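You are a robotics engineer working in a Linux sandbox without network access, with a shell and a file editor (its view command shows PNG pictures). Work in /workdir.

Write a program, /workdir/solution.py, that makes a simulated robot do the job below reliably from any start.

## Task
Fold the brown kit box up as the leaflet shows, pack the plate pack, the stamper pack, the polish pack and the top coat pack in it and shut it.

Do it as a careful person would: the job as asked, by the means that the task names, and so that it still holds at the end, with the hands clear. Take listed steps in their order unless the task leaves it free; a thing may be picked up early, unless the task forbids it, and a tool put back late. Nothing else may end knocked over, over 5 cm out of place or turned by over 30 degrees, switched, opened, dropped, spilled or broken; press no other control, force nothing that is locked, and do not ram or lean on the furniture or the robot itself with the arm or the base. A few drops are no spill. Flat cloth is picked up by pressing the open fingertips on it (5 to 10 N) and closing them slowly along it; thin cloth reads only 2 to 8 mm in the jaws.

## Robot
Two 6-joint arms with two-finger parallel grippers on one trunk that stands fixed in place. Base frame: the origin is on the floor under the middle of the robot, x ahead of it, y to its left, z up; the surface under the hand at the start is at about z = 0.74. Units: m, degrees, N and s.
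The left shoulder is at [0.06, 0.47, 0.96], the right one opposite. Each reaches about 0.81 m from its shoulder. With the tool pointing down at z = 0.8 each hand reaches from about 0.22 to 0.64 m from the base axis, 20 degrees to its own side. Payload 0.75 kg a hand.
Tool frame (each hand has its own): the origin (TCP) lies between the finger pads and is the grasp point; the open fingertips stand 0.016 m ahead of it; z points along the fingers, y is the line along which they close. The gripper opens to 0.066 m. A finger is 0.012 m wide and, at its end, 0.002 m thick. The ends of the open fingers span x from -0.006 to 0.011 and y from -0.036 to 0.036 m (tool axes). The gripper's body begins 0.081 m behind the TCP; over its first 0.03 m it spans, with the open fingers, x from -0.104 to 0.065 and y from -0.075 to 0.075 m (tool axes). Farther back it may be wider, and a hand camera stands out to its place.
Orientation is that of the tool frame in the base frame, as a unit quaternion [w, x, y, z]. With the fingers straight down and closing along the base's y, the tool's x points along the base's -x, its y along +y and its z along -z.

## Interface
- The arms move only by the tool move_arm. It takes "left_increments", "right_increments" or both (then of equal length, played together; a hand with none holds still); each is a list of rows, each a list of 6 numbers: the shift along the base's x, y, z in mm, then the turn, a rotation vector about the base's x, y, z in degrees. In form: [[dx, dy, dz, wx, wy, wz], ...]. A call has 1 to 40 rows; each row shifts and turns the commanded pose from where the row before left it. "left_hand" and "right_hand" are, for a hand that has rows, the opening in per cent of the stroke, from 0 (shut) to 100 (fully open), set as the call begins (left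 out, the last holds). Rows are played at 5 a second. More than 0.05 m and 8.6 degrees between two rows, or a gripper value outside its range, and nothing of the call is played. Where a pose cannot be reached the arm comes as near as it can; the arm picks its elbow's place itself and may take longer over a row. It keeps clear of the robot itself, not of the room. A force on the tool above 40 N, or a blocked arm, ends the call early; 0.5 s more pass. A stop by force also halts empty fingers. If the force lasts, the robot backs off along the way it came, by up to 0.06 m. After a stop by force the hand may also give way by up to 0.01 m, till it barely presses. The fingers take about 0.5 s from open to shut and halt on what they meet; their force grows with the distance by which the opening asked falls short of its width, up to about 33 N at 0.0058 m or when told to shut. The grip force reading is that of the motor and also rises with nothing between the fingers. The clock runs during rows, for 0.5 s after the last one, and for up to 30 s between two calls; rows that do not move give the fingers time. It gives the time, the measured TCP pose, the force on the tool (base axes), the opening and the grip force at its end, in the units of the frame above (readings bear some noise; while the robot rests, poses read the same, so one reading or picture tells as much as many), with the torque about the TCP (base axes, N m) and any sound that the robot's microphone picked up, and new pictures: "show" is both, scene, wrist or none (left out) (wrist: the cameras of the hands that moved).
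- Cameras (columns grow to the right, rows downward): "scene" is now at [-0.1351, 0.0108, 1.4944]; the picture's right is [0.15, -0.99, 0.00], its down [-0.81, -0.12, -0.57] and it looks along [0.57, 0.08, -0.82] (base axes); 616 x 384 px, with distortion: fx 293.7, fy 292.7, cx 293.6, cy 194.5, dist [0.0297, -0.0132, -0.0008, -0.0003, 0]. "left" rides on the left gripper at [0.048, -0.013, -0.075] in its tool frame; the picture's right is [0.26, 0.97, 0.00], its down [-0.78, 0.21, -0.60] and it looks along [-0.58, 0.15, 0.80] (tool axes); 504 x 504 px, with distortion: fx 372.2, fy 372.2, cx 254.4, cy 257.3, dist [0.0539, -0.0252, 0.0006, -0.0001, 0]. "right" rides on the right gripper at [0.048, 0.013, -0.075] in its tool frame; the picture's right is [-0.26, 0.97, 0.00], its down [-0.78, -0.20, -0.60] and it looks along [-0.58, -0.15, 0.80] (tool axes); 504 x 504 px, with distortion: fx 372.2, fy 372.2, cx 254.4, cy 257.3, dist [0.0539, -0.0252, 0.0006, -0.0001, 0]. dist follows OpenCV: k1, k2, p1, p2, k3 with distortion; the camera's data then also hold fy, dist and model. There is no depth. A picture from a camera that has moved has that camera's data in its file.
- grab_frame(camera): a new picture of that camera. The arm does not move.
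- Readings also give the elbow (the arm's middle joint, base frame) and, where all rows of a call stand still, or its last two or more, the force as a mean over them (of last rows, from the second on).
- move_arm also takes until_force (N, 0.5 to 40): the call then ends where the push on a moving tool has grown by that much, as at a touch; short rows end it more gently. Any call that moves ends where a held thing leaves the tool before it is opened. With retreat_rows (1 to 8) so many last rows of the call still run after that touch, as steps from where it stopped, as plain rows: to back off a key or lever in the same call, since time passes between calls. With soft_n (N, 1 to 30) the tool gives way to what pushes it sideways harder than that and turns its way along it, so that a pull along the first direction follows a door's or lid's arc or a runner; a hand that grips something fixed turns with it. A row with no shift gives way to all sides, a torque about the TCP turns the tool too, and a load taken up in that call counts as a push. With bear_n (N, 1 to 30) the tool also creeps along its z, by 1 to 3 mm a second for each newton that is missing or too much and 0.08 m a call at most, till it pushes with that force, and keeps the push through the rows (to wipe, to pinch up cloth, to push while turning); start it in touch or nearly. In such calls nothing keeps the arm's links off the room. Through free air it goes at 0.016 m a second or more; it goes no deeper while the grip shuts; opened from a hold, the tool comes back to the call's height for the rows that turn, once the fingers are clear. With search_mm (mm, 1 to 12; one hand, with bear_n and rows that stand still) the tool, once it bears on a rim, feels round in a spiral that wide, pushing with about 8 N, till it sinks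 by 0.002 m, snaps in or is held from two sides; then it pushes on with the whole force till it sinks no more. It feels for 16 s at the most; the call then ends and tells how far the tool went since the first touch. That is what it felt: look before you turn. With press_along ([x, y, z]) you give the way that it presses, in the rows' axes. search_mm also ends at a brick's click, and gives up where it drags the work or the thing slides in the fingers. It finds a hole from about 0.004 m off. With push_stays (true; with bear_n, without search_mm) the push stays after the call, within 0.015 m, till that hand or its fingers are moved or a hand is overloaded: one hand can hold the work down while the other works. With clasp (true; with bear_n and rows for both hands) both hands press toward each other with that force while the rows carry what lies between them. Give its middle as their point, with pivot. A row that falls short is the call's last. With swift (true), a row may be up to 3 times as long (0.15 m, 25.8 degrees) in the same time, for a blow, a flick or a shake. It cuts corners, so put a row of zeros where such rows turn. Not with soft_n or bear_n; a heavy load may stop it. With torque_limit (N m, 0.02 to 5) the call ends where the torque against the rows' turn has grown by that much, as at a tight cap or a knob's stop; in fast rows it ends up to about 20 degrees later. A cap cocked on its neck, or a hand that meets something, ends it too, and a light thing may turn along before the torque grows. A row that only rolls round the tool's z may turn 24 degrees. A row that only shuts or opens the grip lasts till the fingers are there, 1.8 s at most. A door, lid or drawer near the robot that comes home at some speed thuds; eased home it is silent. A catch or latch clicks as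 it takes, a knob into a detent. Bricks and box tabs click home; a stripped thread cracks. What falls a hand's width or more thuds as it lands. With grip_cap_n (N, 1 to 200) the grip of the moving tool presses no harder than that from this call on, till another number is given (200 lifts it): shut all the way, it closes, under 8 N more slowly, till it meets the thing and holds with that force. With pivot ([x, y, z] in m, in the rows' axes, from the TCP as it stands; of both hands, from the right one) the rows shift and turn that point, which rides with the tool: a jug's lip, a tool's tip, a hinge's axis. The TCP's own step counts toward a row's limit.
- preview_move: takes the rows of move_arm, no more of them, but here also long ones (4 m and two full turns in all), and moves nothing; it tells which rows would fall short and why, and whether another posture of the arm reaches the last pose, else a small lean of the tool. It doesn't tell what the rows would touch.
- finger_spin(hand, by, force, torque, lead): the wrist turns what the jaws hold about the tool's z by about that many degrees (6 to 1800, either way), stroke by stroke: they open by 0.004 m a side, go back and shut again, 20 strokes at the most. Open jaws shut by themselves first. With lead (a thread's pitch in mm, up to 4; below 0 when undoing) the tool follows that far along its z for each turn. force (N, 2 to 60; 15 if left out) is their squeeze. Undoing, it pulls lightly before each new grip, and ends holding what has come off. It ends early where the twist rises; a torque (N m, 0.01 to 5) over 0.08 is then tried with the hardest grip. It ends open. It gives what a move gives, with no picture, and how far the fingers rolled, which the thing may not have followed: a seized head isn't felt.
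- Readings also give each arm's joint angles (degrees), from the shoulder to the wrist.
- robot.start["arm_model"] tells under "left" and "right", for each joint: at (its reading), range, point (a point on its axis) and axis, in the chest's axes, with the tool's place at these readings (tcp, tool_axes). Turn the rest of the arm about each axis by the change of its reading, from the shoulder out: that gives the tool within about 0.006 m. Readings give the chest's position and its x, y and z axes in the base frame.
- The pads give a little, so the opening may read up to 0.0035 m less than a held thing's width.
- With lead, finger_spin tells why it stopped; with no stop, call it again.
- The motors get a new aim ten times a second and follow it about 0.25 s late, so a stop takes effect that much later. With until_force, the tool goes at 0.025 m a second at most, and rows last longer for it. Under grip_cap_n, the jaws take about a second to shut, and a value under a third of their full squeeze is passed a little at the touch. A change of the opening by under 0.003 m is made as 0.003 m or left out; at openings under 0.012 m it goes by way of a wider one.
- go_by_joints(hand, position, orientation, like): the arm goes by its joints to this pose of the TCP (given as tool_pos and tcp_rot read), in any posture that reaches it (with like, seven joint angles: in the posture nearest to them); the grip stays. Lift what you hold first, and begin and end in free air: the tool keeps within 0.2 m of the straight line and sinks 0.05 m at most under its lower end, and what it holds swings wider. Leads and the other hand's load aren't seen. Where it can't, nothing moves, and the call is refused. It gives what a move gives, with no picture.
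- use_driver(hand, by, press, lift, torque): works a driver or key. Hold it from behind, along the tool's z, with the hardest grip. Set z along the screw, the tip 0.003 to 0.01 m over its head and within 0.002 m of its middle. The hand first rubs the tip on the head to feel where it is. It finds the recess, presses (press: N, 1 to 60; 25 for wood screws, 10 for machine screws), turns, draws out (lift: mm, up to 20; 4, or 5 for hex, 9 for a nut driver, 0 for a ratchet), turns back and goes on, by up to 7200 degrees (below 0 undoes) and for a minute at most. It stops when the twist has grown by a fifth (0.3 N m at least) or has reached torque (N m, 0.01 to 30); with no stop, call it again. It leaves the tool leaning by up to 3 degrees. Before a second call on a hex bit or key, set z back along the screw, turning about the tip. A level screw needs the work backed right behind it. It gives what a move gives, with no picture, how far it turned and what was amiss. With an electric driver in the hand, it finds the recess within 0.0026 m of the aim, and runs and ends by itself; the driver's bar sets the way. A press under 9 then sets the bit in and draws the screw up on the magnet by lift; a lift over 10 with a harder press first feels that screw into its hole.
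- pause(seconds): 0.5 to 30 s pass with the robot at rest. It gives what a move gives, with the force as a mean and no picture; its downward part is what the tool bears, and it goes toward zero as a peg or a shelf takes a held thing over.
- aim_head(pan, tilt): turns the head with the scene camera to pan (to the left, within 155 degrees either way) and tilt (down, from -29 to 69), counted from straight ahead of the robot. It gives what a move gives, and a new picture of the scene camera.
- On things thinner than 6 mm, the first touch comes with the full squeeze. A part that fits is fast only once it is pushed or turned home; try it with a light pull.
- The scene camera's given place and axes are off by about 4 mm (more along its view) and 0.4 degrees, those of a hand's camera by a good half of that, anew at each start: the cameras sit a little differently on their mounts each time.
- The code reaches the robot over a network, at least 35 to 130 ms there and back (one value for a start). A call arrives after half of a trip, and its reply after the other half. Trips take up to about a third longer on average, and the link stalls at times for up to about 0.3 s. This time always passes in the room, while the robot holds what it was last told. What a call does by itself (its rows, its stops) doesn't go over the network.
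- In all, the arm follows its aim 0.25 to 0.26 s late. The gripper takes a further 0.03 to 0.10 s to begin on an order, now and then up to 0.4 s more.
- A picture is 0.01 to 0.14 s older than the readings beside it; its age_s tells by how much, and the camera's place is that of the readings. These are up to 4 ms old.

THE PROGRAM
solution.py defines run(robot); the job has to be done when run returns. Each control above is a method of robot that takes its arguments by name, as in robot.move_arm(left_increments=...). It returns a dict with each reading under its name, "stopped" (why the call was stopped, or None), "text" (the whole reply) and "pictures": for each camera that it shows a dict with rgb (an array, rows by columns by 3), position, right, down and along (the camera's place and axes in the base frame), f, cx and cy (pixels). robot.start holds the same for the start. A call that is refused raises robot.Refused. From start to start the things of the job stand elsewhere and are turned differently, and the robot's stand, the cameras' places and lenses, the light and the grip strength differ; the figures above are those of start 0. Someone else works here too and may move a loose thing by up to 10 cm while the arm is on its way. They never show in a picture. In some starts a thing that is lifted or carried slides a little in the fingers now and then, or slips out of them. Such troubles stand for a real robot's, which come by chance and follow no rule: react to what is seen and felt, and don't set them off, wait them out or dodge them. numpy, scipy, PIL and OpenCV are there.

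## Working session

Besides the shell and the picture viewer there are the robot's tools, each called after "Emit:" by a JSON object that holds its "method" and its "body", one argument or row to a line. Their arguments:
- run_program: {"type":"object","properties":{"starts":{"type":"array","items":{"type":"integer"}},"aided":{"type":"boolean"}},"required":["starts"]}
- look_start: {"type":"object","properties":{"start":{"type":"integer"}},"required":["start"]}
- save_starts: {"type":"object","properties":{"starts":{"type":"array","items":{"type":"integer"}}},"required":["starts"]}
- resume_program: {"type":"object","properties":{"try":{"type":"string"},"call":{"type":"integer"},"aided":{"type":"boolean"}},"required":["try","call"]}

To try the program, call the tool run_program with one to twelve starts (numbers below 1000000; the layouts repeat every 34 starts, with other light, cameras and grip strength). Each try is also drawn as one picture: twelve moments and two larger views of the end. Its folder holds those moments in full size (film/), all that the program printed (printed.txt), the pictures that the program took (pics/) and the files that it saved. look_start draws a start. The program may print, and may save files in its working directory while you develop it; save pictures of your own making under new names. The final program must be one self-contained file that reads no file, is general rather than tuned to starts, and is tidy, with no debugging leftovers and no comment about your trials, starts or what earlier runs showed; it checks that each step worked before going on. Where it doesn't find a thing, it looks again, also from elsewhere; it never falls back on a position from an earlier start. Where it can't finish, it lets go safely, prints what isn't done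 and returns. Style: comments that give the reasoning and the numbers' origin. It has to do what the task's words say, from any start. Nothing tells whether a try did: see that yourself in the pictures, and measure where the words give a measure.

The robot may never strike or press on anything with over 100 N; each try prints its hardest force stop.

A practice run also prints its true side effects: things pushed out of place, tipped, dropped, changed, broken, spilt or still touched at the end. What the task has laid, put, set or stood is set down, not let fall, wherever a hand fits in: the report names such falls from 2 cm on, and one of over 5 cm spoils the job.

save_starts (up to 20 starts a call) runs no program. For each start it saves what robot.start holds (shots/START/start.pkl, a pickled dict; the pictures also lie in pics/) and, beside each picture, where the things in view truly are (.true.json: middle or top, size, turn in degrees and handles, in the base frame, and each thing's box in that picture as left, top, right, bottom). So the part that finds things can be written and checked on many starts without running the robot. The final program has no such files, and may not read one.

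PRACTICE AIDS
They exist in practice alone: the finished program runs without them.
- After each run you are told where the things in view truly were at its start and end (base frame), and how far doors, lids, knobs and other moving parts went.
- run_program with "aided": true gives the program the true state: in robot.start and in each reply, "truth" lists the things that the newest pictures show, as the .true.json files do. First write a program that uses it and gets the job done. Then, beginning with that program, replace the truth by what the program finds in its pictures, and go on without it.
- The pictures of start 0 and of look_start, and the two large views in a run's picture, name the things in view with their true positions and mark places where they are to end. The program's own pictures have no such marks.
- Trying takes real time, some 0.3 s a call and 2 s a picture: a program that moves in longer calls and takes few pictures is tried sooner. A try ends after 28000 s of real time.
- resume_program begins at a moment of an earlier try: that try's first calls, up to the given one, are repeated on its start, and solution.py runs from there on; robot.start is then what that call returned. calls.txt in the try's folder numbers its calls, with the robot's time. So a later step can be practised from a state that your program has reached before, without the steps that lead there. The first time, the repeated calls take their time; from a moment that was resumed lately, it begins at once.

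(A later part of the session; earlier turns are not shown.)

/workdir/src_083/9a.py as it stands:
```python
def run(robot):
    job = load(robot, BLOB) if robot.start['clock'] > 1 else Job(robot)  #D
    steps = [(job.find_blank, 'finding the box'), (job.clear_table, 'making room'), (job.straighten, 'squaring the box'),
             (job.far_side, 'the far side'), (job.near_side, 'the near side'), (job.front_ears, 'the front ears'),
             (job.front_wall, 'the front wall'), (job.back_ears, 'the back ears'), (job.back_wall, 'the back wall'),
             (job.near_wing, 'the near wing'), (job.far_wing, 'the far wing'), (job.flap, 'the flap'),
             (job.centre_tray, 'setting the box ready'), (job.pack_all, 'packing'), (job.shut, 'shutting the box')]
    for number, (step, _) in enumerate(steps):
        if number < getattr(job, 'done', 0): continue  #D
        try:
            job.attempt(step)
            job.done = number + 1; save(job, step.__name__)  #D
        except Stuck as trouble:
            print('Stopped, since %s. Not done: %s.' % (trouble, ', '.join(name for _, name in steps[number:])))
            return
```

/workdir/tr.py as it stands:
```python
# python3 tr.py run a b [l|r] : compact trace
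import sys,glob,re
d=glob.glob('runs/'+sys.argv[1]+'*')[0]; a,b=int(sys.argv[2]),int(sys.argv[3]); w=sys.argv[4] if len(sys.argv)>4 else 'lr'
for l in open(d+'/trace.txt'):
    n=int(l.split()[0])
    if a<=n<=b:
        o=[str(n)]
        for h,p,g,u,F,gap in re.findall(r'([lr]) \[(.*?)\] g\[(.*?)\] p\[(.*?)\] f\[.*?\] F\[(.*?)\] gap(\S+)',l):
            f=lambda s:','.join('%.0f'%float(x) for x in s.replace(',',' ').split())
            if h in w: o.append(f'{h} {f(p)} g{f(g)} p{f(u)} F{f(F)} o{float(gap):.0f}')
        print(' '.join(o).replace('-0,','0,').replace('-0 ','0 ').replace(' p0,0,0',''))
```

```bash
cd /workdir; cat src/5hand.py; cat src/9a.py src/9i.py
```

```text
# ---------------------------------------------------------------- handling the blank
DOWN = frame(-Z, -U)
SLIDE = 12      # N on the blank while it is slid, enough to keep both fingers down
HOLD = 23       # N on the blank, which the table then holds with a fifth of that
FRICTION = 7    # N that the joints' friction takes of a downward push, and adds to its reading
MOST_FORCE = 28  # N in the reading; the robot stops at 40


def leaning(toward, lean, aside=np.zeros(3), slant=0):
    """Fingers down, their tips leading by `lean` degrees one way and `slant` another."""
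    along = toward * np.sin(rad(lean)) - Z * np.cos(rad(lean))
    return along * np.cos(rad(slant)) + aside * np.sin(rad(slant))


def reaching(hand, *places):
    """Axes that lean outward just enough to reach these places, the camera toward the arm."""
    away = [(place - shoulder(hand.side)) * [1, 1, 0] for place in places]
    heading = unit(sum(map(unit, away)))
    lean = np.arcsin(np.clip((max(map(norm, away)) - 0.5) / 0.216, 0, 0.7))
    return frame(leaning(heading, deg(lean)), -heading)


def tipped(hand, place, axes):
    """A pose, tipped about the jaws' line as little as keeps the arm from stretching and the wrist from straightening."""
    for angle in sorted(range(-46, 47, 2), key=abs):
        q = hand.joints_for(place, axes @ turn(V * rad(angle)))
        if q is not None and q[2] > LOWEST[2] + rad(8) and q[4] > LOWEST[4] + rad(6) and abs(q[3]) < np.pi / 2:
            if angle: print('    tipped', hand.name, angle)  #D
            return place, axes @ turn(V * rad(angle))
    return place, axes


def within_reach(hand, place, axes):
    """A pose in free air, drawn toward the shoulder if the arm is too short for it."""
    inward = unit((shoulder(hand.side) - place) * [1, 1, 0])
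    poses = [(place + inward * shift, axes) for shift in np.arange(0, 0.08, 0.004)]
    return next((pose for pose in poses if hand.joints_for(*pose) is not None), poses[0])


class Work:
    """Looking at the box and the basic ways of touching it."""

    def __init__(self, robot):
        self.rig = Rig(robot)
        self.box = None
        self.shapes = [{}]  # the sets of crease angles between which a picture has to decide
        self.edge = 0.0     # x of the table's near edge
        self.white = {}     # the table's colour in each camera
        self.pins = {}      # the point of the box that a hand presses on

    def find_blank(self):
        """Find the flat box. F is the hand by its front wall, L the one by its lid."""
        self.park(*self.rig.hands.values())
        for pan in (0, 20, -20, None):
            picture = self.rig.picture('scene')
            view = View(picture)
            self.white['scene'] = table_colour(view, table_grid(0.01)[25:45, 20:130])
            score, _, x, y, yaw = search(view, self.white['scene'], Box(0.4, 0, 0, 1), rad(np.arange(0, 360, 4)))
            if score > 0.55:
                break
            if pan is None:
                raise Stuck('the flat box is not in sight')
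            self.rig.take(self.rig.robot.aim_head(pan=pan, tilt=55))
        self.box = Box(x, y, (yaw + np.pi / 2) % np.pi - np.pi / 2, 1 if np.cos(yaw) > 0 else -1)
        self.survey = Survey(self.rig, self.box)
        self.survey.see('scene', picture, reach=6)
        names = ('left', 'right') if self.box.mirror < 0 else ('right', 'left')
        self.F, self.L = (self.rig.hands[name] for name in names)
        self.calibrate()
        self.find_table_edge()

    def park(self, *hands):
        """Wait high and to the side, where the head sees the whole table."""
        self.lift(*hands)
        self.rig.swing({hand: (np.array([0.27, 0.52 * hand.side, 0.99]), DOWN) for hand in hands},
                       opening={hand: STROKE for hand in hands})

    def calibrate(self):
        """Views of the blank from three sides tell each arm's offsets, and its camera's colour cast."""
        for hand in (self.F, self.L):
            whites = []
            for x, y, z, heading, lean in ((0.33, 0.22, 0.92, 25, 10), (0.4, 0.2, 0.88, 85, 0),
                                           (0.47, 0.14, 0.87, 140, 10)):
                axes = turn(Z * -hand.side * rad(heading)) @ turn(V * rad(lean)) @ DOWN
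                self.rig.swing({hand: (np.array([x, y * hand.side, z]), axes)}, rest=2)
                self.expect_box()
                picture = self.rig.picture(hand.name)
                self.survey.see(hand.name, picture, reach=60)
                whites.append(table_colour(View(picture)))
            # The coldest of them has the least card in it.
            self.white[hand.name] = min(whites, key=lambda white: white[0] / white[2])
            self.park(hand)

    def find_table_edge(self):
        view = self.survey.view('scene', self.rig.picture('scene'))[0]
        grid = table_grid(0.004)[:, 75:300]
        table = sample(cardness(view, self.white['scene']), view.project(grid)) < -0.5
        # The edge runs along y; things on it only hide the table, so most columns tell it.
        runs = cv2.erode(table.astype(np.uint8), np.ones((5, 1)), anchor=(0, 0))
        self.edge = np.percentile(grid[runs.argmax(axis=0), 0, 0][runs.any(axis=0)], 30)

    def look(self, hand=None, creases=None, reach=14, skip=()):
        camera = hand.name if hand else 'scene'
        return self.survey.see(camera, self.rig.picture(camera), creases, reach if hand else min(reach, 6), skip)

    def look_from_end(self, hand, skip=()):
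        """From above the hand's own end of the base, where both corners stand out against the table."""
        out = V if hand is self.L else -V
        self.use(hand)
        self.approach(hand, self.box.pose(out * 190 + 135 * Z, -Z, out), STROKE)
        self.survey.loosen(3, 1.5)
        self.look(hand, reach=20, skip=skip)

    def measure(self, name, angles, hand=None):
        """A crease's angle: the one of those given whose outline best matches the picture, refined."""
        camera = hand.name if hand else 'scene'
        picture = self.rig.picture(camera)
        view = self.survey.view(camera, picture)[0]
        moving = carried_by(name)
        pixels = np.mgrid[2:view.level.shape[1]:2 + 3 * bool(hand), 2:view.level.shape[0]:2 + 3 * bool(hand)]
        pixels = pixels.reshape(2, -1).T.astype(float)
        rays, seen = view.rays(pixels), sample(cardness(view, self.white[camera]), pixels)
        to_crease = self.box.world(self.box.on(name, np.r_[PANELS[name][1], 0])) - view.place
        over_table = view.place[0] + rays[:, 0] * (view.place[2] - TABLE) / np.maximum(-rays[:, 2], 1e-6) > self.edge
        keep = (seen != 0) & over_table & (norm(np.cross(rays, to_crease), axis=1) < 0.3 * norm(rays, axis=1))
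        rays, seen = rays[keep], seen[keep]
        keep = np.isinf(meets(self.box, view.place, rays, [other for other in PANELS if other not in moving]))
        scores = []
        for self.box.angle[name] in angles:
            scores.append(seen[keep] @ np.isfinite(meets(self.box, view.place, rays[keep], moving)))
        self.box.angle[name] = float(angles[int(np.argmax(scores))])
        self.survey.see(camera, picture, {name: 4.0}, 14 if hand else 6)
        note(self, 'measured ' + name)  #D
        return self.box.angle[name]

    def tip(self, hand):
        return self.box.local(hand.pose()[0])

    def use(self, hand, gap=0.0, toward=None, axes=None):
        """Give paths for the middle of the fingertips, or for the finger on one side."""
        hand.spot = FINGERTIP
        if toward is not None:
            hand.spot = FINGERTIP + V * np.sign(axes[:, 1] @ self.box.axes @ toward) * (gap / 2 + 0.001)

    def approach(self, hand, pose, gap, height=130):
        here, axes = hand.pose(hand.goal)
        z = TABLE + height / 1000
        if here[2] < z - 0.005:
            self.rig.move({hand: [within_reach(hand, np.r_[here[:2], z], axes)]}, speed=0.15, rest=0)
        self.rig.swing({hand: within_reach(hand, np.r_[pose[0][:2], max(z, pose[0][2])], pose[1])}, opening={hand: gap})
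        self.rig.settle(hand, pose, speed=0.15)

    def feel_down(self, hand, pose, depths):
        """Step down by so many mm from a pose till the tool meets something; whether it did."""
        for depth in depths:
            before = hand.pose()[0][2]
            self.rig.move({hand: [(pose[0] - depth / 1000 * Z, pose[1])]}, speed=0.03, free=False)
            now = hand.pose()[0][2]
            # A stretched arm trails by some mm in free air too, but it keeps moving.
            if now - hand.pose(hand.goal)[0][2] > 0.0025 and (before - now < 0.001 or hand.force[2] > FRICTION + 5):
                return True
        return False

    def land(self, hand, pose, height):
        """Lower the fingertip on something so many mm thick, which also tells the arm's height."""
        corner = 5 * abs(pose[1][2, 0])
        if not self.feel_down(hand, (np.r_[pose[0][:2], TABLE + (height + corner) / 1000], pose[1]), np.arange(3, 16, 2.5)):
            raise Stuck('the %s hand found nothing to rest on' % hand.name)
        if abs(off := self.tip(hand)[2] - height - corner) > 4: print('    landed', hand.name, round(off, 1))  #D
        self.survey.touched(hand, height)
        return self.tip(hand)[2]

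    def bear(self, hand, force, way=-Z):
        """Press down with a force. The motors overcome the joints' friction, which then keeps the force on as they ease off."""
        place, axes = hand.pose(hand.goal)
        level = hand.joints_for(np.r_[place[:2], max(place[2], hand.pose()[0][2] - 0.002)], axes)
        hand.goal = hand.goal if level is None else level
        self.ease(hand)
        for _ in range(4):
            more = min(12, force + FRICTION - hand.force[2], MOST_FORCE + 4 - norm(hand.force))
            if more > 2:
                self.ease(hand, more * way)
        self.ease(hand, min(0, force - hand.force[2]) * way)
        self.level(hand)
        if abs(hand.force[2] - force) > 5 or norm(hand.force) > 30: print('    bear', self.rig.calls, hand.name, force, round(hand.push[2]), hand.force)  #D

    def ease(self, hand, more=np.zeros(3)):
        """Stand still, pushing so much more, with the motors in the middle of their friction, where the readings are truest."""
        hand.heading = np.zeros(6)
        self.rig.play({hand: [hand.goal] * 2}, free=False, rest=0, push={hand: hand.push + self.box.axes @ more})

    def level(self, hand):
        """Roll the hand till both fingers bear, for the box would spin under one.

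        The torque tells which one bears more. The load changes over within half a degree, so the step is halved at each turn.
        A roll about the arm's own heading leaves shoulder and elbow at rest, whose friction would add up to 25 N to the reading.
        """
        step, growth = 0.0, 1.3
        heading = turn(Z * -hand.side * hand.q[0]) @ U
        seq = []  #D
        for _ in range(6):
            place, axes = hand.pose(hand.goal)
            line = unit(np.cross(axes[:, 1], Z))
            torque = hand.torque @ line
            seq.append(round(torque, 2))  #D
            if abs(torque) < 0.1 + 0.008 * hand.force[2]:
                break
            if step * torque < 0:
                step, growth = -step / 2, 1.0
            else:
                step = step * growth or np.copysign(rad(0.7), torque)
            rolled = hand.joints_for(place, turn(heading * step * np.clip(1 / (heading @ line), -2.5, 2.5)) @ axes)
            if rolled is None:
                break
            # What little these two have to move is not driven through their dead band.
            hand.goal = np.r_[hand.goal[0], rolled[1:3], hand.goal[3:]]
            self.rig.play({hand: [rolled]}, free=False, push={hand: hand.push})
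            self.ease(hand)
        builtins.print(self.rig.calls, hand.name, round(hand.push[2]), round(hand.force[2]), *seq, file=open('level.txt', 'a'))  #D

    def press(self, hand, point, axes):
        """Set both open fingers on the card, so that it cannot turn under them."""
        place = self.box.world(point)
        self.lift(hand, height=30)
        self.use(hand)
        axes = tipped(hand, place, axes)[1]
        self.approach(hand, within_reach(hand, np.r_[place[:2], TABLE + 0.075], axes), STROKE)
        self.expect_box()
        self.rig.settle(hand, (place + 0.015 * Z, axes), speed=0.15)
        self.expect_box()
        self.land(hand, (place, axes), max(CARD, point[2]))
        self.pins[hand.name] = point

    def pinch(self, hand):
        """Shut the fingers; whether they hold card. It reads 0.6 to 2 mm, and empty fingers 0.3 at most."""
        self.rig.play({hand: [hand.goal]}, free=False, opening={hand: 0}, rest=8, grip_cap_n=15)
        if hand.gap < 0.0008: print('    gap', round(hand.gap * 1000, 1))  #D
        return hand.gap > 0.00045

    def release(self, hand, gap=STROKE):
        self.rig.play({hand: [hand.goal]}, free=False, opening={hand: gap}, rest=3, grip_cap_n=200)

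    def brace(self, hand, force):
        self.rig.play({hand: [hand.goal]}, free=False, rest=0, push={hand: self.box.axes @ force + Z * hand.push[2]})

    def lift(self, *hands, height=130):
        poses = {hand: hand.pose(hand.goal) for hand in hands if hand.pose(hand.goal)[0][2] < TABLE + height / 1000 - 0.005}
        for hand in hands:
            self.pins.pop(hand.name, None)
        if poses:
            self.rig.move({hand: [within_reach(hand, place + 0.012 * Z, axes)] for hand, (place, axes) in poses.items()},
                          speed=0.04, free=False, rest=0)
            self.rig.move({hand: [within_reach(hand, np.r_[place[:2], TABLE + height / 1000], axes)]
                           for hand, (place, axes) in poses.items()}, speed=0.15)

    def let_go(self):
        """After a mishap: open the fingers, draw them out from under any card, go up and out of the way."""
        def withdraw(hand):
            place, axes = hand.pose(hand.goal)
            if place[2] < TABLE + 0.12:
                self.rig.move({hand: [(place - 0.07 * axes[:, 2], axes)]}, speed=0.06, free=False)

        for hand in self.rig.hands.values():
            for step in (lambda hand: self.release(hand, max(hand.gap, 0.03)), withdraw, self.lift, self.park):
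                try:
                    step(hand)
                except Stuck:
                    continue

    def slide(self, hands, x, y, yaw=0.0):
        """Slide the box under the fingers that press on it; whether it has got there."""
        box, goal = self.box, np.array([x, y, yaw])
        force = SLIDE if len(hands) == 1 else 0.7 * SLIDE
        for tried in range(3):
            start, paths, push = np.array([box.x, box.y, box.yaw]), {}, {}
            if norm((goal - start) * [1, 1, 0.2]) < 0.013 or (tried and len(hands) == 1 and abs(yaw - box.yaw) > rad(9)):
                break
            for hand in hands:
                self.bear(hand, force)
                place, axes = hand.pose(hand.goal)
                paths[hand] = [tipped(hand, Box(*way, box.mirror).world(box.local(place)), turn(Z * (way[2] - box.yaw)) @ axes)
                               for way in np.linspace(start, goal, 7)[1:]]
                # The table holds back with a good quarter of the force.
                push[hand] = force * (0.28 * unit(paths[hand][-1][0] - place + 1e-6) - Z)
            self.rig.move(paths, speed=0.06, spin=20, free=False, push=push, rest=2)
            self.rig.play({hand: [hand.goal] for hand in hands}, free=False, rest=0, push={hand: -force * Z for hand in hands})
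            box.x, box.y, box.yaw = goal
            self.find_box()
        return norm([x - box.x, y - box.y]) < 0.025 and abs(yaw - box.yaw) < rad(6)

    def square(self, x, y):
        """Slide the box to a place and square to the robot with both hands, far apart on it."""
        box = self.box
        # Each takes the flat blank the nearer to its end, the farther that lies from it.
        aside = 1000 * (box.y - y) * self.F.side
        for hand, v in ((self.F, -20 if box.angle['far side'] else np.clip(aside - 60, -180, -120)),
                        (self.L, 220 if box.angle['far side'] else np.clip(aside + 200, 220, 350))):
            point = (0, v, 0)
            self.press(hand, point, reaching(hand, box.world(point), Box(x, y, 0, box.mirror).world(point)))
        arrived = self.slide((self.F, self.L), x, y)
        self.park(self.F, self.L)
        if not arrived:
            raise Stuck('the box does not slide into place')

    def search_box(self, picture, turns, bonus):
        view = self.survey.view('scene', picture)[0]
        return search(view, self.white['scene'], self.box, self.box.yaw + rad(np.arange(-turns, turns + 1, 3)), self.edge, bonus)

    def expect_box(self):
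        *_, x, y, yaw = self.search_box(self.rig.picture('scene'), 39, 0.06)
        if norm([x - self.box.x, y - self.box.y, 0.15 * (yaw - self.box.yaw)]) > 0.02:
            note(self, 'moved? %.3f %.3f %.0f' % (x, y, deg(yaw)))  #D
            raise Stuck('the box has been moved')

    def find_box(self, turns=30):
        """Search the whole table for the box, in each of the shapes that it may have."""
        picture, matches = self.rig.picture('scene'), []
        for shape in self.shapes:
            self.box.angle.update(shape)
            matches.append(self.search_box(picture, turns, 0.0))
        best = np.argmax([match[1] for match in matches])
        score, _, *place = matches[best]
        if score < 0.4:
            raise Stuck('the box is not in sight')
        self.box.angle.update(self.shapes[best])
        self.box.x, self.box.y, self.box.yaw = place
        if len(matches) > 1: note(self, 'shapes %s' % (np.array(matches)[:, 1] / 100).round())  #D
        self.survey.loosen(6, 3)
        self.survey.see('scene', picture, reach=6)
        if score < .5: note(self, 'found %.2f' % score)  #D

    def hold(self, hand, point, lean=None, camera_side=None, to=None):
        """Pin the box at a point, after sliding it square to a place: x, and y toward the front hand."""
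        def pin():
            if self.pins.get(hand.name) != point:
                self.press(hand, point, self.tilted(hand, lean, camera_side) if lean else reaching(hand, self.box.world(point)))

        if to is not None:
            to = to[0], to[1] * self.F.side
            # A box that stands far askew, or turns under one hand, takes both.
            if abs(self.box.yaw) < rad(15):
                pin()
            if abs(self.box.yaw) >= rad(15) or not self.slide((hand,), *to):
                note(self, 'squaring')  #D
                self.park(self.F, self.L)
                self.square(*to)
        pin()
        self.bear(hand, HOLD)

    def tilted(self, hand, lean, camera_side):
        """Axes for holding: the tips lead toward the other hand, and the jaws open along u."""
        return self.box.pose(Z, leaning(V if hand is self.F else -V, lean), camera_side)[1]

    def edge_poses(self, edge, inward, aside, slant, camera_side):
        """Poses by depth past an edge, height and lean, with the jaws opening across the edge."""
        def at(depth, z, lean):
            along = leaning(inward, lean, aside, slant)
            x = np.cross(inward * np.cos(rad(lean)) + Z * np.sin(rad(lean)), along)
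            return self.box.pose(np.r_[edge, 0] + inward * depth + Z * z, along, x * np.sign(x @ camera_side))
        return at

    def pry(self, hand, at, inward, force, width, top):
        """Lift a flat panel's edge to the height `top` with the pad of the finger that stands outside it.

        Friction alone lifts it the first 2 mm, and the crease keeps about half of that.
        On a second pass the slanted pad gets under the edge and carries it up.
        """
        rig, way = self.rig, self.box.axes @ inward

        def depth():
            return (hand.pose()[0] - at(0, 0, 8)[0]) @ way * 1000

        def raise_edge(edge, lean, height, unstuck=-np.inf):
            """Gives the heights ordered last and as the tip left the table, its depth then, and whether the edge still stops it."""
            rig.settle(hand, at(edge - 5, 6, lean), within=0.004, speed=0.03)
            floor = self.land(hand, at(edge - 5, 0, lean), 0)
            z = leaving = floor - 2.4
            met = now = depth()
            for _ in range(20):
                rig.move({hand: [at(edge, z, lean)]}, speed=0.015, free=False, rest=0, push={hand: way * force})
                note_pry(self, hand, at, inward)  #D
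                # As the table lets go of the tip, the push slides it in. It is raised only once it has stopped.
                sliding, now = depth() > now + 0.8, depth()
                hand.give_way(waist=sliding)
                risen = self.tip(hand)[2] - floor
                leaving, met = z if risen < 0.6 else leaving, now if risen < 1.2 else met
                stopped = now < min(met + 3, 8)
                if not stopped or (risen > height and not sliding):
                    break
                if not sliding:
                    # The joints' friction holds the tip down for some mm more; meanwhile the blank creeps.
                    z = max(z + (0.8 if risen > 0.3 else 1.2), unstuck - 1 if now > edge - 1 else z)
            note_pry(self, hand, at, inward, True)  #D
            return z, leaving, met, stopped

        edge = -0.5
        for _ in range(3):
            z, leaving, met, stopped = raise_edge(edge, 6, 1.9)
            if stopped:
                # Sinking while it lets go, the pad would wipe the edge flat again.
                rig.move({hand: [at(edge, z + 1.5, 6)]}, speed=0.003, free=False, push={hand: -0.5 * way})
                edge = met
                z = raise_edge(edge, 11, 0.3, leaving)[0]
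                break
            edge = max(met, -2) if met < 7 else edge - 4
        # Friction creeps, so this lift is made in one go.
        ups = np.linspace(0, top, round(top / 6.3) + 1)[1:]
        ins = width - np.sqrt(width ** 2 - ups ** 2)
        rig.move({hand: [at(edge + step, z + up, np.interp(up, [6, 19, 38], [17, 20, 23])) for step, up in zip(ins, ups)]},
                 speed=0.03, free=False, push={hand: hand.push})
        note_pry(self, hand, at, inward, 2)  #D

    def prying(self, hand, holder, name, at, out, width):
        """Lift a panel's edge to about 45 degrees, a little differently each time, till the caller is content."""
        for force in (2.3, 2.3, 2.8, 1.9, 2.5, 3.2):
            self.use(hand, STROKE, out, at(0, 0, 8)[1])
            self.approach(hand, at(-8, 50, 8), STROKE, height=100)
            self.survey.loosen(3, 1.5)
            self.look(hand, reach=20)
            self.brace(holder, 2 * out)
            self.level(holder)
            if self.box.angle[name] < 15:
                self.pry(hand, at, -out, force, width, 0.72 * width)
            else:
                self.rig.move({hand: [at(-8, 5, 20), at(8, 5, 25), at(0.38 * width, 0.55 * width, 25)]}, speed=0.05, free=False)
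                self.box.angle[name] = 0.0
            yield
        raise Stuck('the %s would not come up' % name)
def run(robot):
    job = Job(robot)
    if robot.start['clock'] > 1: job = load(robot, BLOB)  #D
    steps = [(job.find_blank, 'finding the box'), (job.clear_table, 'making room'), (job.straighten, 'squaring the box'),
             (job.far_side, 'the far side'), (job.near_side, 'the near side'), (job.front_ears, 'the front ears'),
             (job.front_wall, 'the front wall'), (job.back_ears, 'the back ears'), (job.back_wall, 'the back wall'),
             (job.near_wing, 'the near wing'), (job.far_wing, 'the far wing'), (job.flap, 'the flap'),
             (job.centre_tray, 'setting the box ready'), (job.pack_all, 'packing'), (job.shut, 'shutting the box')]
    for number, (step, _) in enumerate(steps):
        if number < getattr(job, 'done', 0): continue  #D
        try:
            job.attempt(step)
            job.done = number + 1; save(job, step.__name__)  #D
        except Stuck as trouble:
            print('Stopped, since %s. Not done: %s.' % (trouble, ', '.join(name for _, name in steps[number:])))
            return
    print('The box is folded, packed and shut.')
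def run(robot):
    job = Job(robot)
    if robot.start['clock'] > 1: job = load(robot, BLOB)
    kind = 2 * (int(round(robot.start['left_tool_pos'][0] * 1e4)) % 3 > 0)
    def upset():
        print('KIND', kind)
        if kind:
            job.find_box(); job.raise_lid()
            if kind == 2: job.take_corner()
            job.let_go(); job.rig.wait(3); peek(job, 'upset')
    steps = [job.find_blank, job.clear_table, job.straighten, job.far_side, job.near_side, job.front_ears, job.front_wall, job.back_ears, job.back_wall,
             job.near_wing, job.far_wing, job.flap, job.centre_tray, job.pack_all, upset, job.shut]
    for number, step in enumerate(steps):
        if number < getattr(job, 'done', 0): continue
        try:
            job.attempt(step)
            job.done = number + 1; save(job, step.__name__)
        except Stuck as trouble:
            print('Stopped', trouble, step.__name__)
            return
```

```bash
cd /workdir; python3 tr.py 087_start225 1180 1215 l; cat runs/087_start225/out.txt | tail -40
```

```text
1180 l 406,61,754 g-1,-2,-2 F2,-2,8 o27
1181 l 406,61,753 g-1,-2,-4 F-2,4,9 o27
1182 l 406,60,750 g-1,-1,0 F2,-2,3 o36
1183 l 405,60,761 g0,-1,0 F2,0,-6 o36
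1184 l 406,58,873 g-2,1,-3 F0,0,-6 o36
1185 l 274,520,987 g-4,0,3 F6,0,3 o66
1192 l 311,471,850 g1,-2,0 F0,1,2 o66
1193 l 310,469,849 g2,0,1 F-1,1,3 o66
1195 l 311,511,806 g0,2,-1 F3,-1,3 o66
1196 l 310,511,804 g1,2,1 F-1,-2,2 o66
1197 l 311,512,805 g0,0,0 F0,0,4 o66
1199 l 308,536,774 g0,1,0 F2,0,4 o52
1200 l 308,537,771 g1,0,1 F-1,-2,4 o52
1201 l 308,537,767 g1,0,1 F-1,-1,4 o52
1202 l 308,536,764 g0,1,0 F-1,-1,4 o52
1203 l 308,537,759 g0,0,1 F0,-1,4 o52
1204 l 309,537,756 g0,0,0 F0,-2,4 o52
1205 l 308,537,752 g0,0,0 F1,-1,3 o52
1206 l 307,537,751 g1,0,1 F1,-1,2 o27
1207 l 310,539,764 g-1,-2,0 F-1,1,-7 o27
1208 l 311,540,827 g-3,-3,-3 F-1,2,-7 o27
1209 l 328,374,822 g32,-316,2 F-7,5,0 o27
1210 l 328,374,822 g32,-316,2 F6,-2,-2 o27
1211 l 328,374,822 g32,-316,2 F6,-2,-1 o27
1212 l 308,536,824 g0,1,0 F-6,-2,1 o27
1213 l 304,537,765 g4,0,1 F2,0,3 o27
1214 l 306,537,761 g3,0,0 F2,-1,4 o27
1215 l 306,537,757 g3,0,1 F1,1,4 o27
676 ear fbe=90/93
686 nudged lid=0? ns=90/92 nbe=0/97 | 410 25 5 / 397 20 4
690 ear nbe=90/91
695 970s SAVE back_ears  | 410 25 5 / 396 21 4
777 pried flap=0/54 | 370 135 -0 / 363 132 -1
785 pinched flap=0/52
817 measured back back=89/79? lid=0/20 flap=28/-43 | 372 131 -0 / 363 131 -1
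820 down back=0/79? lid=0 flap=28/52 | 372 131 -0 / 363 132 -1
859 1178s SAVE back_wall back=0 flap=28/24 | 425 177 -0 / 416 170 0
    bear 871 right 23 -28 [-5.   3.9 31. ]
908 measured near wing nw=85/95 | 425 177 -0 / 415 168 0
913 1254s SAVE near_wing nw=94/95? | 425 177 -0 / 414 165 -1
994 measured far wing fw=90/92 | 382 139 -3 / 372 131 -4
996 1362s SAVE far_wing fw=94/92
1035 measured flap flap=64/66 | 381 138 -3 / 369 134 -3
1040 1425s SAVE flap flap=70/66 | 381 138 -3 / 368 135 -3
1072 1466s SAVE centre_tray lid=0/3 | 364 11 1 / 352 9 0
1110 packed plate [ -3. -35.  10.] yaw 0 t0 [-5.3 38.1]  | 363 17 1 / 352 9 0
1150 packed stamper [-47.  43.  14.] yaw -88 t0 [-52.3 -40.3]  | 360 19 1 / 349 10 0
1188 packed polish [45. 40. 14.] yaw 91 t0 [ 41.5 -37. ]  | 360 18 1 / 349 9 0
    1209 left hand out of reach, approached as far as the arm can: row 13 (row 13: joint 6 at its end (1 is at the shoulder); short by 0.007 m and 3.0 degrees)
    carry: the arm fell short (out of reach) 1211
STUCK the arm fell short (out of reach)
1221 stuck  | 361 18 1 / 349 9 0
Trying again, since the arm fell short (out of reach).
    1262 left hand out of reach, approached as far as the arm can: row 13 (row 13: joint 6 at its end (1 is at the shoulder); short by 0.007 m and 3.0 degrees)
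    carry: the arm fell short (out of reach) 1264
STUCK the arm fell short (out of reach)
1274 stuck  | 361 19 1 / 349 9 0
Trying again, since the arm fell short (out of reach).
    1313 left hand out of reach, approached as far as the arm can: row 8 (row 8: joint 6 at its end (1 is at the shoulder); short by 0.006 m and 3.0 degrees)
    carry: the arm fell short (out of reach) 1315
STUCK the arm fell short (out of reach)
1325 stuck  | 362 20 1 / 349 9 0
Trying again, since the arm fell short (out of reach).
    1365 left hand out of reach, approached as far as the arm can: row 8 (row 8: joint 6 at its end (1 is at the shoulder); short by 0.007 m and 3.0 degrees)
    carry: the arm fell short (out of reach) 1367
STUCK the arm fell short (out of reach)
1377 stuck 
Stopped the arm fell short (out of reach) pack_all
```

```bash
cd /workdir; cat src/4see.py
```

```text
# ---------------------------------------------------------------- seeing
CARD_WARMTH = 0.41      # log(red / blue) of the card less that of the table, in any light


class View:
    """A picture, and the camera's place and axes as far as they are known."""

    def __init__(self, picture):
        self.place = np.array(picture['position'])
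        self.axes = np.array([picture[key] for key in ('right', 'down', 'along')]).T
        self.focal, self.centre = np.array([picture['f'], picture['fy']]), np.array([picture['cx'], picture['cy']])
        self.lens = np.array(picture['dist'], float)
        self.rgb = cv2.GaussianBlur(picture['rgb'].astype(np.float32), (0, 0), 0.8) + 3
        self.level = self.rgb.mean(axis=2)
        self.warmth = np.log(self.rgb[..., 0] / self.rgb[..., 2])

    def nudged(self, error, pivot):
        """The same picture from a camera turned about a pivot and shifted."""
        other, matrix = copy.copy(self), turn(error[:3])
        other.place, other.axes = pivot + matrix @ (self.place - pivot) + error[3:], matrix @ self.axes
        return other

    def project(self, places):
        seen = (places - self.place) @ self.axes
        x, y = np.moveaxis(np.clip(seen[..., :2] / np.maximum(seen[..., 2:], 0.005), -1.3, 1.3), -1, 0)
        k1, k2, p1, p2, _ = self.lens
        r2 = x * x + y * y
        scale = 1 + k1 * r2 + k2 * r2 * r2
        return self.centre + self.focal * np.stack([x * scale + 2 * p1 * x * y + p2 * (r2 + 2 * x * x),
                                                    y * scale + 2 * p2 * x * y + p1 * (r2 + 2 * y * y)], -1)

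    def rays(self, pixels):
        flat = cv2.undistortPoints(((pixels - self.centre) / self.focal).reshape(-1, 1, 2), np.eye(3), self.lens)
        return np.c_[flat[:, 0], np.ones(len(flat))] @ self.axes.T

    def inside(self, pixels, margin=2):
        return np.all((pixels > margin) & (pixels < np.array(self.level.shape[::-1]) - 1 - margin), axis=-1)


def sample(image, pixels):
    return map_coordinates(image, [pixels[..., 1], pixels[..., 0]], order=1, mode='nearest')


def rim_of(outline, step=4.0):
    """Points along a convex outline, each with its edge's direction and outward normal."""
    corners = np.c_[outline, np.zeros(len(outline))]
    rows = []
    for start, end in zip(corners, np.roll(corners, -1, axis=0)):
        count, along = int(norm(end - start) / step), unit(end - start)
        out = np.cross(along, Z) * np.sign(np.cross(along, Z) @ (start - corners.mean(axis=0)))
        rows += [(start + (end - start) * (k + 0.5) / count, along, out) for k in range(count)]
    return np.array(rows)


RIMS = {name: rim_of(panel[3]) for name, panel in PANELS.items()}
HULLS = {name: ConvexHull(panel[3]).equations for name, panel in PANELS.items()}


def meets(box, origin, rays, names=PANELS, margin=0.0):
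    """For each ray, how many of its lengths off it first meets one of the panels."""
    origin, rays = box.local(origin), rays @ box.axes * 1000
    first = np.full(len(rays), np.inf)
    for name in names:
        matrix, shift = box.placing(name)
        start, way = (origin - shift) @ matrix, rays @ matrix
        far = (CARD / 2 - start[2]) / (way[:, 2] + 1e-12)
        flat = start[:2] + way[:, :2] * far[:, None]
        hit = (far > 0) & np.all(flat @ HULLS[name][:, :2].T + HULLS[name][:, 2] < margin, axis=1)
        first = np.where(hit, np.minimum(first, far), first)
    return first


def silhouette(box, view, skip=()):
    """The rim points that stand against the table: {panel: flat points}, and their normals in the picture."""
    points, normals, beyond = {}, [], []
    for name in PANELS:
        matrix, shift = box.placing(name)
        rim = RIMS[name] @ matrix.T
        sight = rim[:, 0] + shift - box.local(view.place)
        across = np.cross(sight, rim[:, 1])
        across *= (np.sign(np.sum(across * rim[:, 2], axis=1)) / norm(across, axis=1))[:, None]
        # Of the card's two faces, the one whose edge lies farther out makes the outline.
        flat = RIMS[name][:, 0] + np.outer(across @ matrix[:, 2] > 0, Z * CARD)
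        places = flat @ matrix.T + shift
        pixels = view.project(box.world(places))
        along = view.project(box.world(places + rim[:, 1])) - pixels
        normal = along[:, ::-1] * [1, -1] / (norm(along, axis=1)[:, None] + 1e-9)
        normal *= np.sign(np.sum(normal * (view.project(box.world(places + across)) - pixels), axis=1))[:, None]
        keep = view.inside(pixels) & (name not in skip)
        points[name] = flat[keep]
        normals.append(normal[keep])
        beyond.append((places + across * norm(sight, axis=1)[:, None] * 4 / view.focal[0])[keep])
    free = np.isinf(meets(box, view.place, box.world(np.vstack(beyond)) - view.place, margin=1.5))
    parts = np.split(free, np.cumsum([len(part) for part in points.values()]))
    return {name: flat[part] for (name, flat), part in zip(points.items(), parts)}, np.vstack(normals)[free]


def card_edges(view, pixels, normals, reach):
    """How far along each normal card gives way to table, and whether it does."""
    steps = np.arange(-reach - 4, reach + 4.1, 0.5)
    lines = pixels[:, None] + steps[:, None] * normals[:, None]
    warmth, level = sample(view.warmth, lines), sample(view.level, lines)
    drop = warmth[:, 2:-10] - warmth[:, 10:-2]
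    # The table is half as bright again as the card; the black arms are far darker than either.
    ratio = level[:, 12:] / level[:, :-12]
    slope = (warmth[:, 4:-8] - warmth[:, 8:-4]) * ((drop > 0.45 * CARD_WARMTH) & (ratio > 0.8) & (ratio < 3.2)
                                                   & view.inside(lines[:, 6:-6]))
    steps = steps[6:-6]
    best = np.argmax(slope * (1 - 0.4 * np.abs(steps) / reach), axis=1)
    near = slope * (np.abs(steps - steps[best][:, None]) < 1.6)
    found = (near.max(axis=1, initial=0) > 0) & (np.abs(steps[best]) < reach)
    return (near ** 2 @ steps) / (np.sum(near ** 2, axis=1) + 1e-9), found


class Fit:
    """Lays the model's outline on a picture by moving the camera, the box and its creases.

    `doubt` is the covariance of the camera's turn and shift and of the box's x, y and yaw;
    `creases` gives the deviation in degrees of those creases that may have moved.
    """

    def __init__(self, view, box, doubt, creases, reach, skip=()):
        prior = block_diag(doubt, np.diag(np.square(list(creases.values()), dtype=float)))
        root = np.linalg.cholesky(prior)

        def state(x):
            values, moved = root @ x, copy.deepcopy(box)
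            moved.x, moved.y, moved.yaw = np.array([box.x, box.y, box.yaw]) + values[6:9]
            for name, change in zip(creases, values[9:]):
                moved.angle[name] += change
            return view.nudged(values[:6], view.place), moved

        def outline(x, points):
            seen, moved = state(x)
            return seen.project(moved.world(np.vstack([moved.on(name, flat) for name, flat in points.items()])))

        x, weight = np.zeros(len(prior)), np.eye(len(prior))
        for span in [r for r in (60, 60, 40, 40, 28, 20, 14, 9, 6) if r <= reach] + [4, 3, 3]:
            points, normals = silhouette(state(x)[1], state(x)[0], skip)
            pixels = outline(x, points)
            misses, found = card_edges(view, pixels, normals, span)
            if found.sum() < 8:
                self.count = 0
                break
            slope = np.stack([np.sum((outline(x + 1e-4 * step, points) - pixels) * normals, axis=1)[found] / 1e-4
                              for step in np.eye(len(x))], axis=1)
            change, noise = np.zeros(len(x)), max(0.7, span / 6)
            for _ in range(8):
                left = misses[found] - slope @ change
                # Neighbouring points share their errors, so six count as one.
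                trust = 1 / (noise ** 2 + left ** 2) / 6
                weight = slope.T @ (slope * trust[:, None]) + np.eye(len(x))
                change = np.linalg.solve(weight, slope.T @ (trust * misses[found]) - x)
            x = x + change
            self.count = int(np.sum(np.abs(left) < 1.5))
        self.view, self.box = state(x)
        self.change, self.strain = (root @ x)[:9], norm(x)
        self.doubt = (root @ np.linalg.inv(weight) @ root.T)[:9, :9]


class Survey:
    """Where the box, the cameras and the arms truly are, with one covariance for all.

    The state holds the box's x, y and yaw, the scene camera's turn and shift, and for each
    arm its joint offsets, the shift of its base and that of its camera on the mount.
    """
    BOX, SCENE, ARM = slice(0, 3), slice(3, 9), {'left': slice(9, 21), 'right': slice(21, 33)}

    def __init__(self, rig, box):
        self.rig, self.box = rig, box
        self.scene = np.zeros(6)
        arm = np.r_[rad([0.8, 0.8, 0.8, 3, 3, 3]), [0.012] * 3, 0.0015, 0.0015, 0.003]
        self.doubt = np.diag(np.r_[0.01, 0.01, 0.05, [rad(0.45)] * 3, [0.004] * 3, arm, arm] ** 2)

    def loosen(self, shift, yaw):
        """The box may have moved by so many mm and degrees."""
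        self.doubt[self.BOX, self.BOX] += np.diag([shift / 1000, shift / 1000, rad(yaw)]) ** 2

    def view(self, camera, picture):
        """The picture from the camera's true place, and how that place hangs on the state."""
        view, slope = View(picture), np.zeros((9, len(self.doubt)))
        slope[6:, self.BOX] = np.eye(3)
        if camera == 'scene':
            slope[:6, self.SCENE] = np.eye(6)
            return view.nudged(self.scene, view.place), slope
        hand = self.rig.hands[camera]
        (read, read_axes), (place, axes) = forward(hand.side, hand.q), forward(hand.side, hand.q + hand.offset)
        slope[:6, self.ARM[camera]] = np.c_[jacobian(hand.side, hand.q + hand.offset, (view.place - read) @ read_axes),
                                            np.vstack([np.zeros((3, 6)), np.c_[np.eye(3), axes]])]
        error = np.r_[turn_between(read_axes, axes), place + hand.shift + axes @ hand.mount - read]
        return view.nudged(error, read), slope

    def learn(self, slope, prior, change, posterior):
        gain = self.doubt @ slope.T @ np.linalg.inv(prior)
        self.doubt = self.doubt + gain @ (posterior - prior) @ gain.T
        step = gain @ change
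        self.box.x, self.box.y, self.box.yaw = np.array([self.box.x, self.box.y, self.box.yaw]) + step[self.BOX]
        self.scene = self.scene + step[self.SCENE]
        for name, hand in self.rig.hands.items():
            offset, shift, mount = np.split(step[self.ARM[name]], [6, 9])
            hand.offset, hand.shift, hand.mount = hand.offset + offset, hand.shift + shift, hand.mount + mount

    def see(self, camera, picture, creases=None, reach=14, skip=()):
        """Refine the state from a picture; None if the box isn't where it was expected."""
        view, slope = self.view(camera, picture)
        own = [rad(0.03)] * 3 + [0.0003] * 3 if camera == 'scene' else [rad(0.25)] * 3 + [0.0008] * 3
        prior = slope @ self.doubt @ slope.T + np.diag(np.r_[own, 1e-5, 1e-5, 1e-5] ** 2)
        folded = {name: 3.0 for name, angle in self.box.angle.items() if angle > 2 and name not in skip}
        fit = Fit(view, self.box, prior, {**folded, **(creases or {})}, reach, skip)
        log_fit(self, camera, fit)  #D
        if fit.count < 30 or fit.strain > 7:
            return None
        self.learn(slope, prior, fit.change, fit.doubt)
        self.box.angle.update({name: fit.box.angle[name] for name in creases or ()})
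        return fit

    def touched(self, hand, height):
        """The fingertip rests on something so many mm above the table."""
        place, axes = hand.pose()
        slope = np.zeros((1, len(self.doubt)))
        slope[0, self.ARM[hand.name]] = np.r_[jacobian(hand.side, hand.q + hand.offset, hand.spot)[5], Z, 0, 0, 0]
        miss = TABLE + height / 1000 + 0.005 * abs(axes[2, 0]) - place[2]
        prior = slope @ self.doubt @ slope.T
        share = prior / (prior + 0.001 ** 2)
        if abs(miss) < 3 * np.sqrt(prior[0, 0]) + 0.003:
            self.learn(slope, prior, share[0] * miss, prior * (1 - share))


def table_grid(step):
    """Places on the table's plane, in rows along x and columns along y."""
    x, y = np.meshgrid(np.arange(0.1, 0.85, step), np.arange(-0.75, 0.75, step), indexing='ij')
    return np.stack([x, y, np.full_like(x, TABLE)], axis=-1)


def table_colour(view, places=None):
    """A camera's white: the table is the brightest thing that there is much of, at these places or in the whole picture."""
    colours = view.rgb.reshape(-1, 3)
    if places is not None:
        pixels = view.project(places)
        colours = view.rgb[tuple(pixels[view.inside(pixels)].astype(int).T[::-1])]
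    level = colours.sum(axis=1)
    return np.median(colours[level > np.percentile(level, 70)], axis=0)


def cardness(view, white):
    """+1 on card, -1 on the table, 0 on what hides them."""
    tint = np.log(view.rgb / white)
    warmth, green = tint[..., 0] - tint[..., 2], tint[..., 1] - (tint[..., 0] + tint[..., 2]) / 2
    lit = view.level > 0.3 * white.mean()
    card = lit & (np.abs(warmth - 1.1 * CARD_WARMTH) < 0.22) & (np.abs(green) < 0.12)
    table = (view.level > 0.5 * white.mean()) & (np.abs(warmth) < 0.18) & (np.abs(green) < 0.08)
    return card.astype(np.float32) - table


def search(view, white, box, yaws, edge=0.0, bonus=0.0):
    """Where the box, folded as it is, best matches the scene picture: score, card covered, x, y, yaw.

    The floor this side of the table's `edge` is as brown as the card, and is left out. A bonus
    for the box's last known place keeps an arm that hides part of it from misleading the search.
    """
    step, half = 0.004, 100
    grid = table_grid(step)
    pixels = view.project(grid)
    seen = np.pad(sample(cardness(view, white), pixels) * view.inside(pixels) * (grid[..., 0] > edge), half)
    best = (-np.inf,)
    for yaw in yaws:
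        trial, shape = copy.copy(box), np.zeros((2 * half + 1,) * 2, np.float32)
        trial.yaw = yaw
        for name, panel in PANELS.items():
            sight = trial.world(trial.on(name, np.c_[panel[3], np.zeros(len(panel[3]))])) - view.place
            shadow = view.place + sight * (TABLE - view.place[2]) / sight[:, 2:]
            cv2.fillPoly(shape, [np.round((shadow[:, 1::-1] - [box.y, box.x]) / step + half).astype(np.int32)], 1)
        # Card inside the outline and table in a band round it both count for a match.
        banded = shape - 2 * (cv2.dilate(shape, np.ones((9, 9))) - shape)
        score = cv2.matchTemplate(seen, banded, cv2.TM_CCORR) / np.abs(banded).sum()
        score += bonus * (np.hypot(norm(grid[..., :2] - [box.x, box.y], axis=-1), 0.15 * (yaw - box.yaw)) < 0.012)
        at = np.unravel_index(score.argmax(), score.shape)
        covered = np.sum(shape * seen[at[0]:at[0] + len(shape), at[1]:at[1] + len(shape)])
        best = max(best, (score[at], covered, *grid[at][:2], yaw))
    return best


# The packs: length, width and height in mm, and the hue of their print in degrees.
PACKS = {'plate': ((125, 55, 18), 303), 'stamper': ((60, 32, 26), 212),
         'polish': ((70, 28, 26), 163), 'top coat': ((70, 28, 26), 0)}


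def pack_corners(name, x, y, yaw, lift, pitch=0.0, roll=0.0):
    """The corners of a pack whose middle is `lift` higher than if it lay on the table."""
    half = np.array(PACKS[name][0]) / 2000
    corners = half * [(a, b, c) for a in (-1, 1) for b in (-1, 1) for c in (-1, 1)]
    return corners @ Rotation.from_euler('ZYX', [yaw, pitch, roll]).as_matrix().T + [x, y, TABLE + half[2] + lift]


def patch_place(view, pixels):
    """Where a patch's middle lies at half a pack's height, and how far that is along the camera's axis."""
    ray = view.rays(pixels.mean(axis=0))[0]
    far = (TABLE + 0.012 - view.place[2]) / ray[2]
    return (view.place + ray * far)[:2], far


def pack_pixels(view, white, name):
    """The largest patch of the pack's hue that lies over the table."""
    red, green, blue = np.moveaxis(np.log(view.rgb / white), -1, 0)
    colour = (red - green + 1.155j * ((red + green) / 2 - blue)) * np.exp(-1j * rad(PACKS[name][1]))
    strength = np.abs(colour) * (np.abs(np.angle(colour)) < rad(24)) * (view.level > 0.16 * white.mean())
    # Glare pales the print, so the limit follows the strongest colour nearby.
    mask = strength > np.clip(0.5 * cv2.dilate(strength.astype(np.float32), np.ones((7, 7))), 0.12, 0.3)
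    mask = cv2.morphologyEx(mask.astype(np.uint8), cv2.MORPH_OPEN, np.ones((2, 2)))
    # The white lettering splits the patch, so pieces a few pixels apart count as one.
    labels = cv2.connectedComponents(cv2.dilate(mask, np.ones((7, 7))))[1]
    best = np.zeros((0, 2))
    for label in np.flatnonzero(np.bincount(labels[(mask > 0) & (strength > 0.3)]) > 12):
        pixels = np.argwhere((labels == label) & (mask > 0))[:, ::-1] - 0.5
        (x, y), far = patch_place(view, pixels)
        if far > 0 and 0.15 < x < 0.85 and abs(y) < 0.75 and len(pixels) > len(best):
            best = pixels
    return best


def find_pack(view, white, name):
    """The x, y, yaw and lift at which the pack's outline matches its patch to a few mm, or None."""
    pixels = pack_pixels(view, white, name)
    if len(pixels) < 25:
        return None
    ways = np.array([np.cos(rad(np.arange(0, 360, 10))), np.sin(rad(np.arange(0, 360, 10)))])
    extent = (pixels @ ways).max(axis=0)
    middle, far = patch_place(view, pixels)

    def lying(x, y, yaw, hidden):
        """Shade or a wall may hide a share of its sides, from the foot up."""
        corners = pack_corners(name, x, y, yaw, 0)
        corners[::2] += np.clip(hidden, 0, 1) * (corners[1::2] - corners[::2])
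        return corners

    def best_of(corners, guesses, scales):
        """Blur makes the patch a little larger or smaller all round; the first unknown is by how much."""
        def misses(state):
            return np.r_[(view.project(corners(*state[1:])) @ ways).max(axis=0) + state[0] - extent, 3 * state[0]]

        best = min((least_squares(misses, [0, *guess], x_scale=[1, *scales]) for guess in guesses), key=lambda fit: fit.cost)
        return best.x[1:], 1000 * far / view.focal[0] * np.sqrt(np.mean(best.fun ** 2))

    near = far < 0.5
    flat, misfit = best_of(lying, [(*middle, yaw, 0.3) for yaw in rad([0, 60, 120])], (0.002, 0.002, 0.1, 0.2))
    if near:
        # One that has slipped from the fingers may lie on another or lean on a wall, which only a hand's camera can tell.
        raised, raised_misfit = best_of(partial(pack_corners, name), [(*flat[:3], 0.015, pitch, 0) for pitch in rad([-25, 0, 25])],
                                        (0.002, 0.002, 0.1, 0.002, 0.1, 0.1))
        log_pack(name, far, flat, misfit, raised, raised_misfit)  #D
        if raised_misfit < min(1.5, 0.6 * misfit) and 0.009 < raised[3] < 0.06:
            return raised[:4]
    if not near and misfit > 2.8: log_pack(name, far, flat, misfit, flat, 0)  #D
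    return np.r_[flat[:3], 0] if misfit < (2.5 if near else 3.5) else None
```

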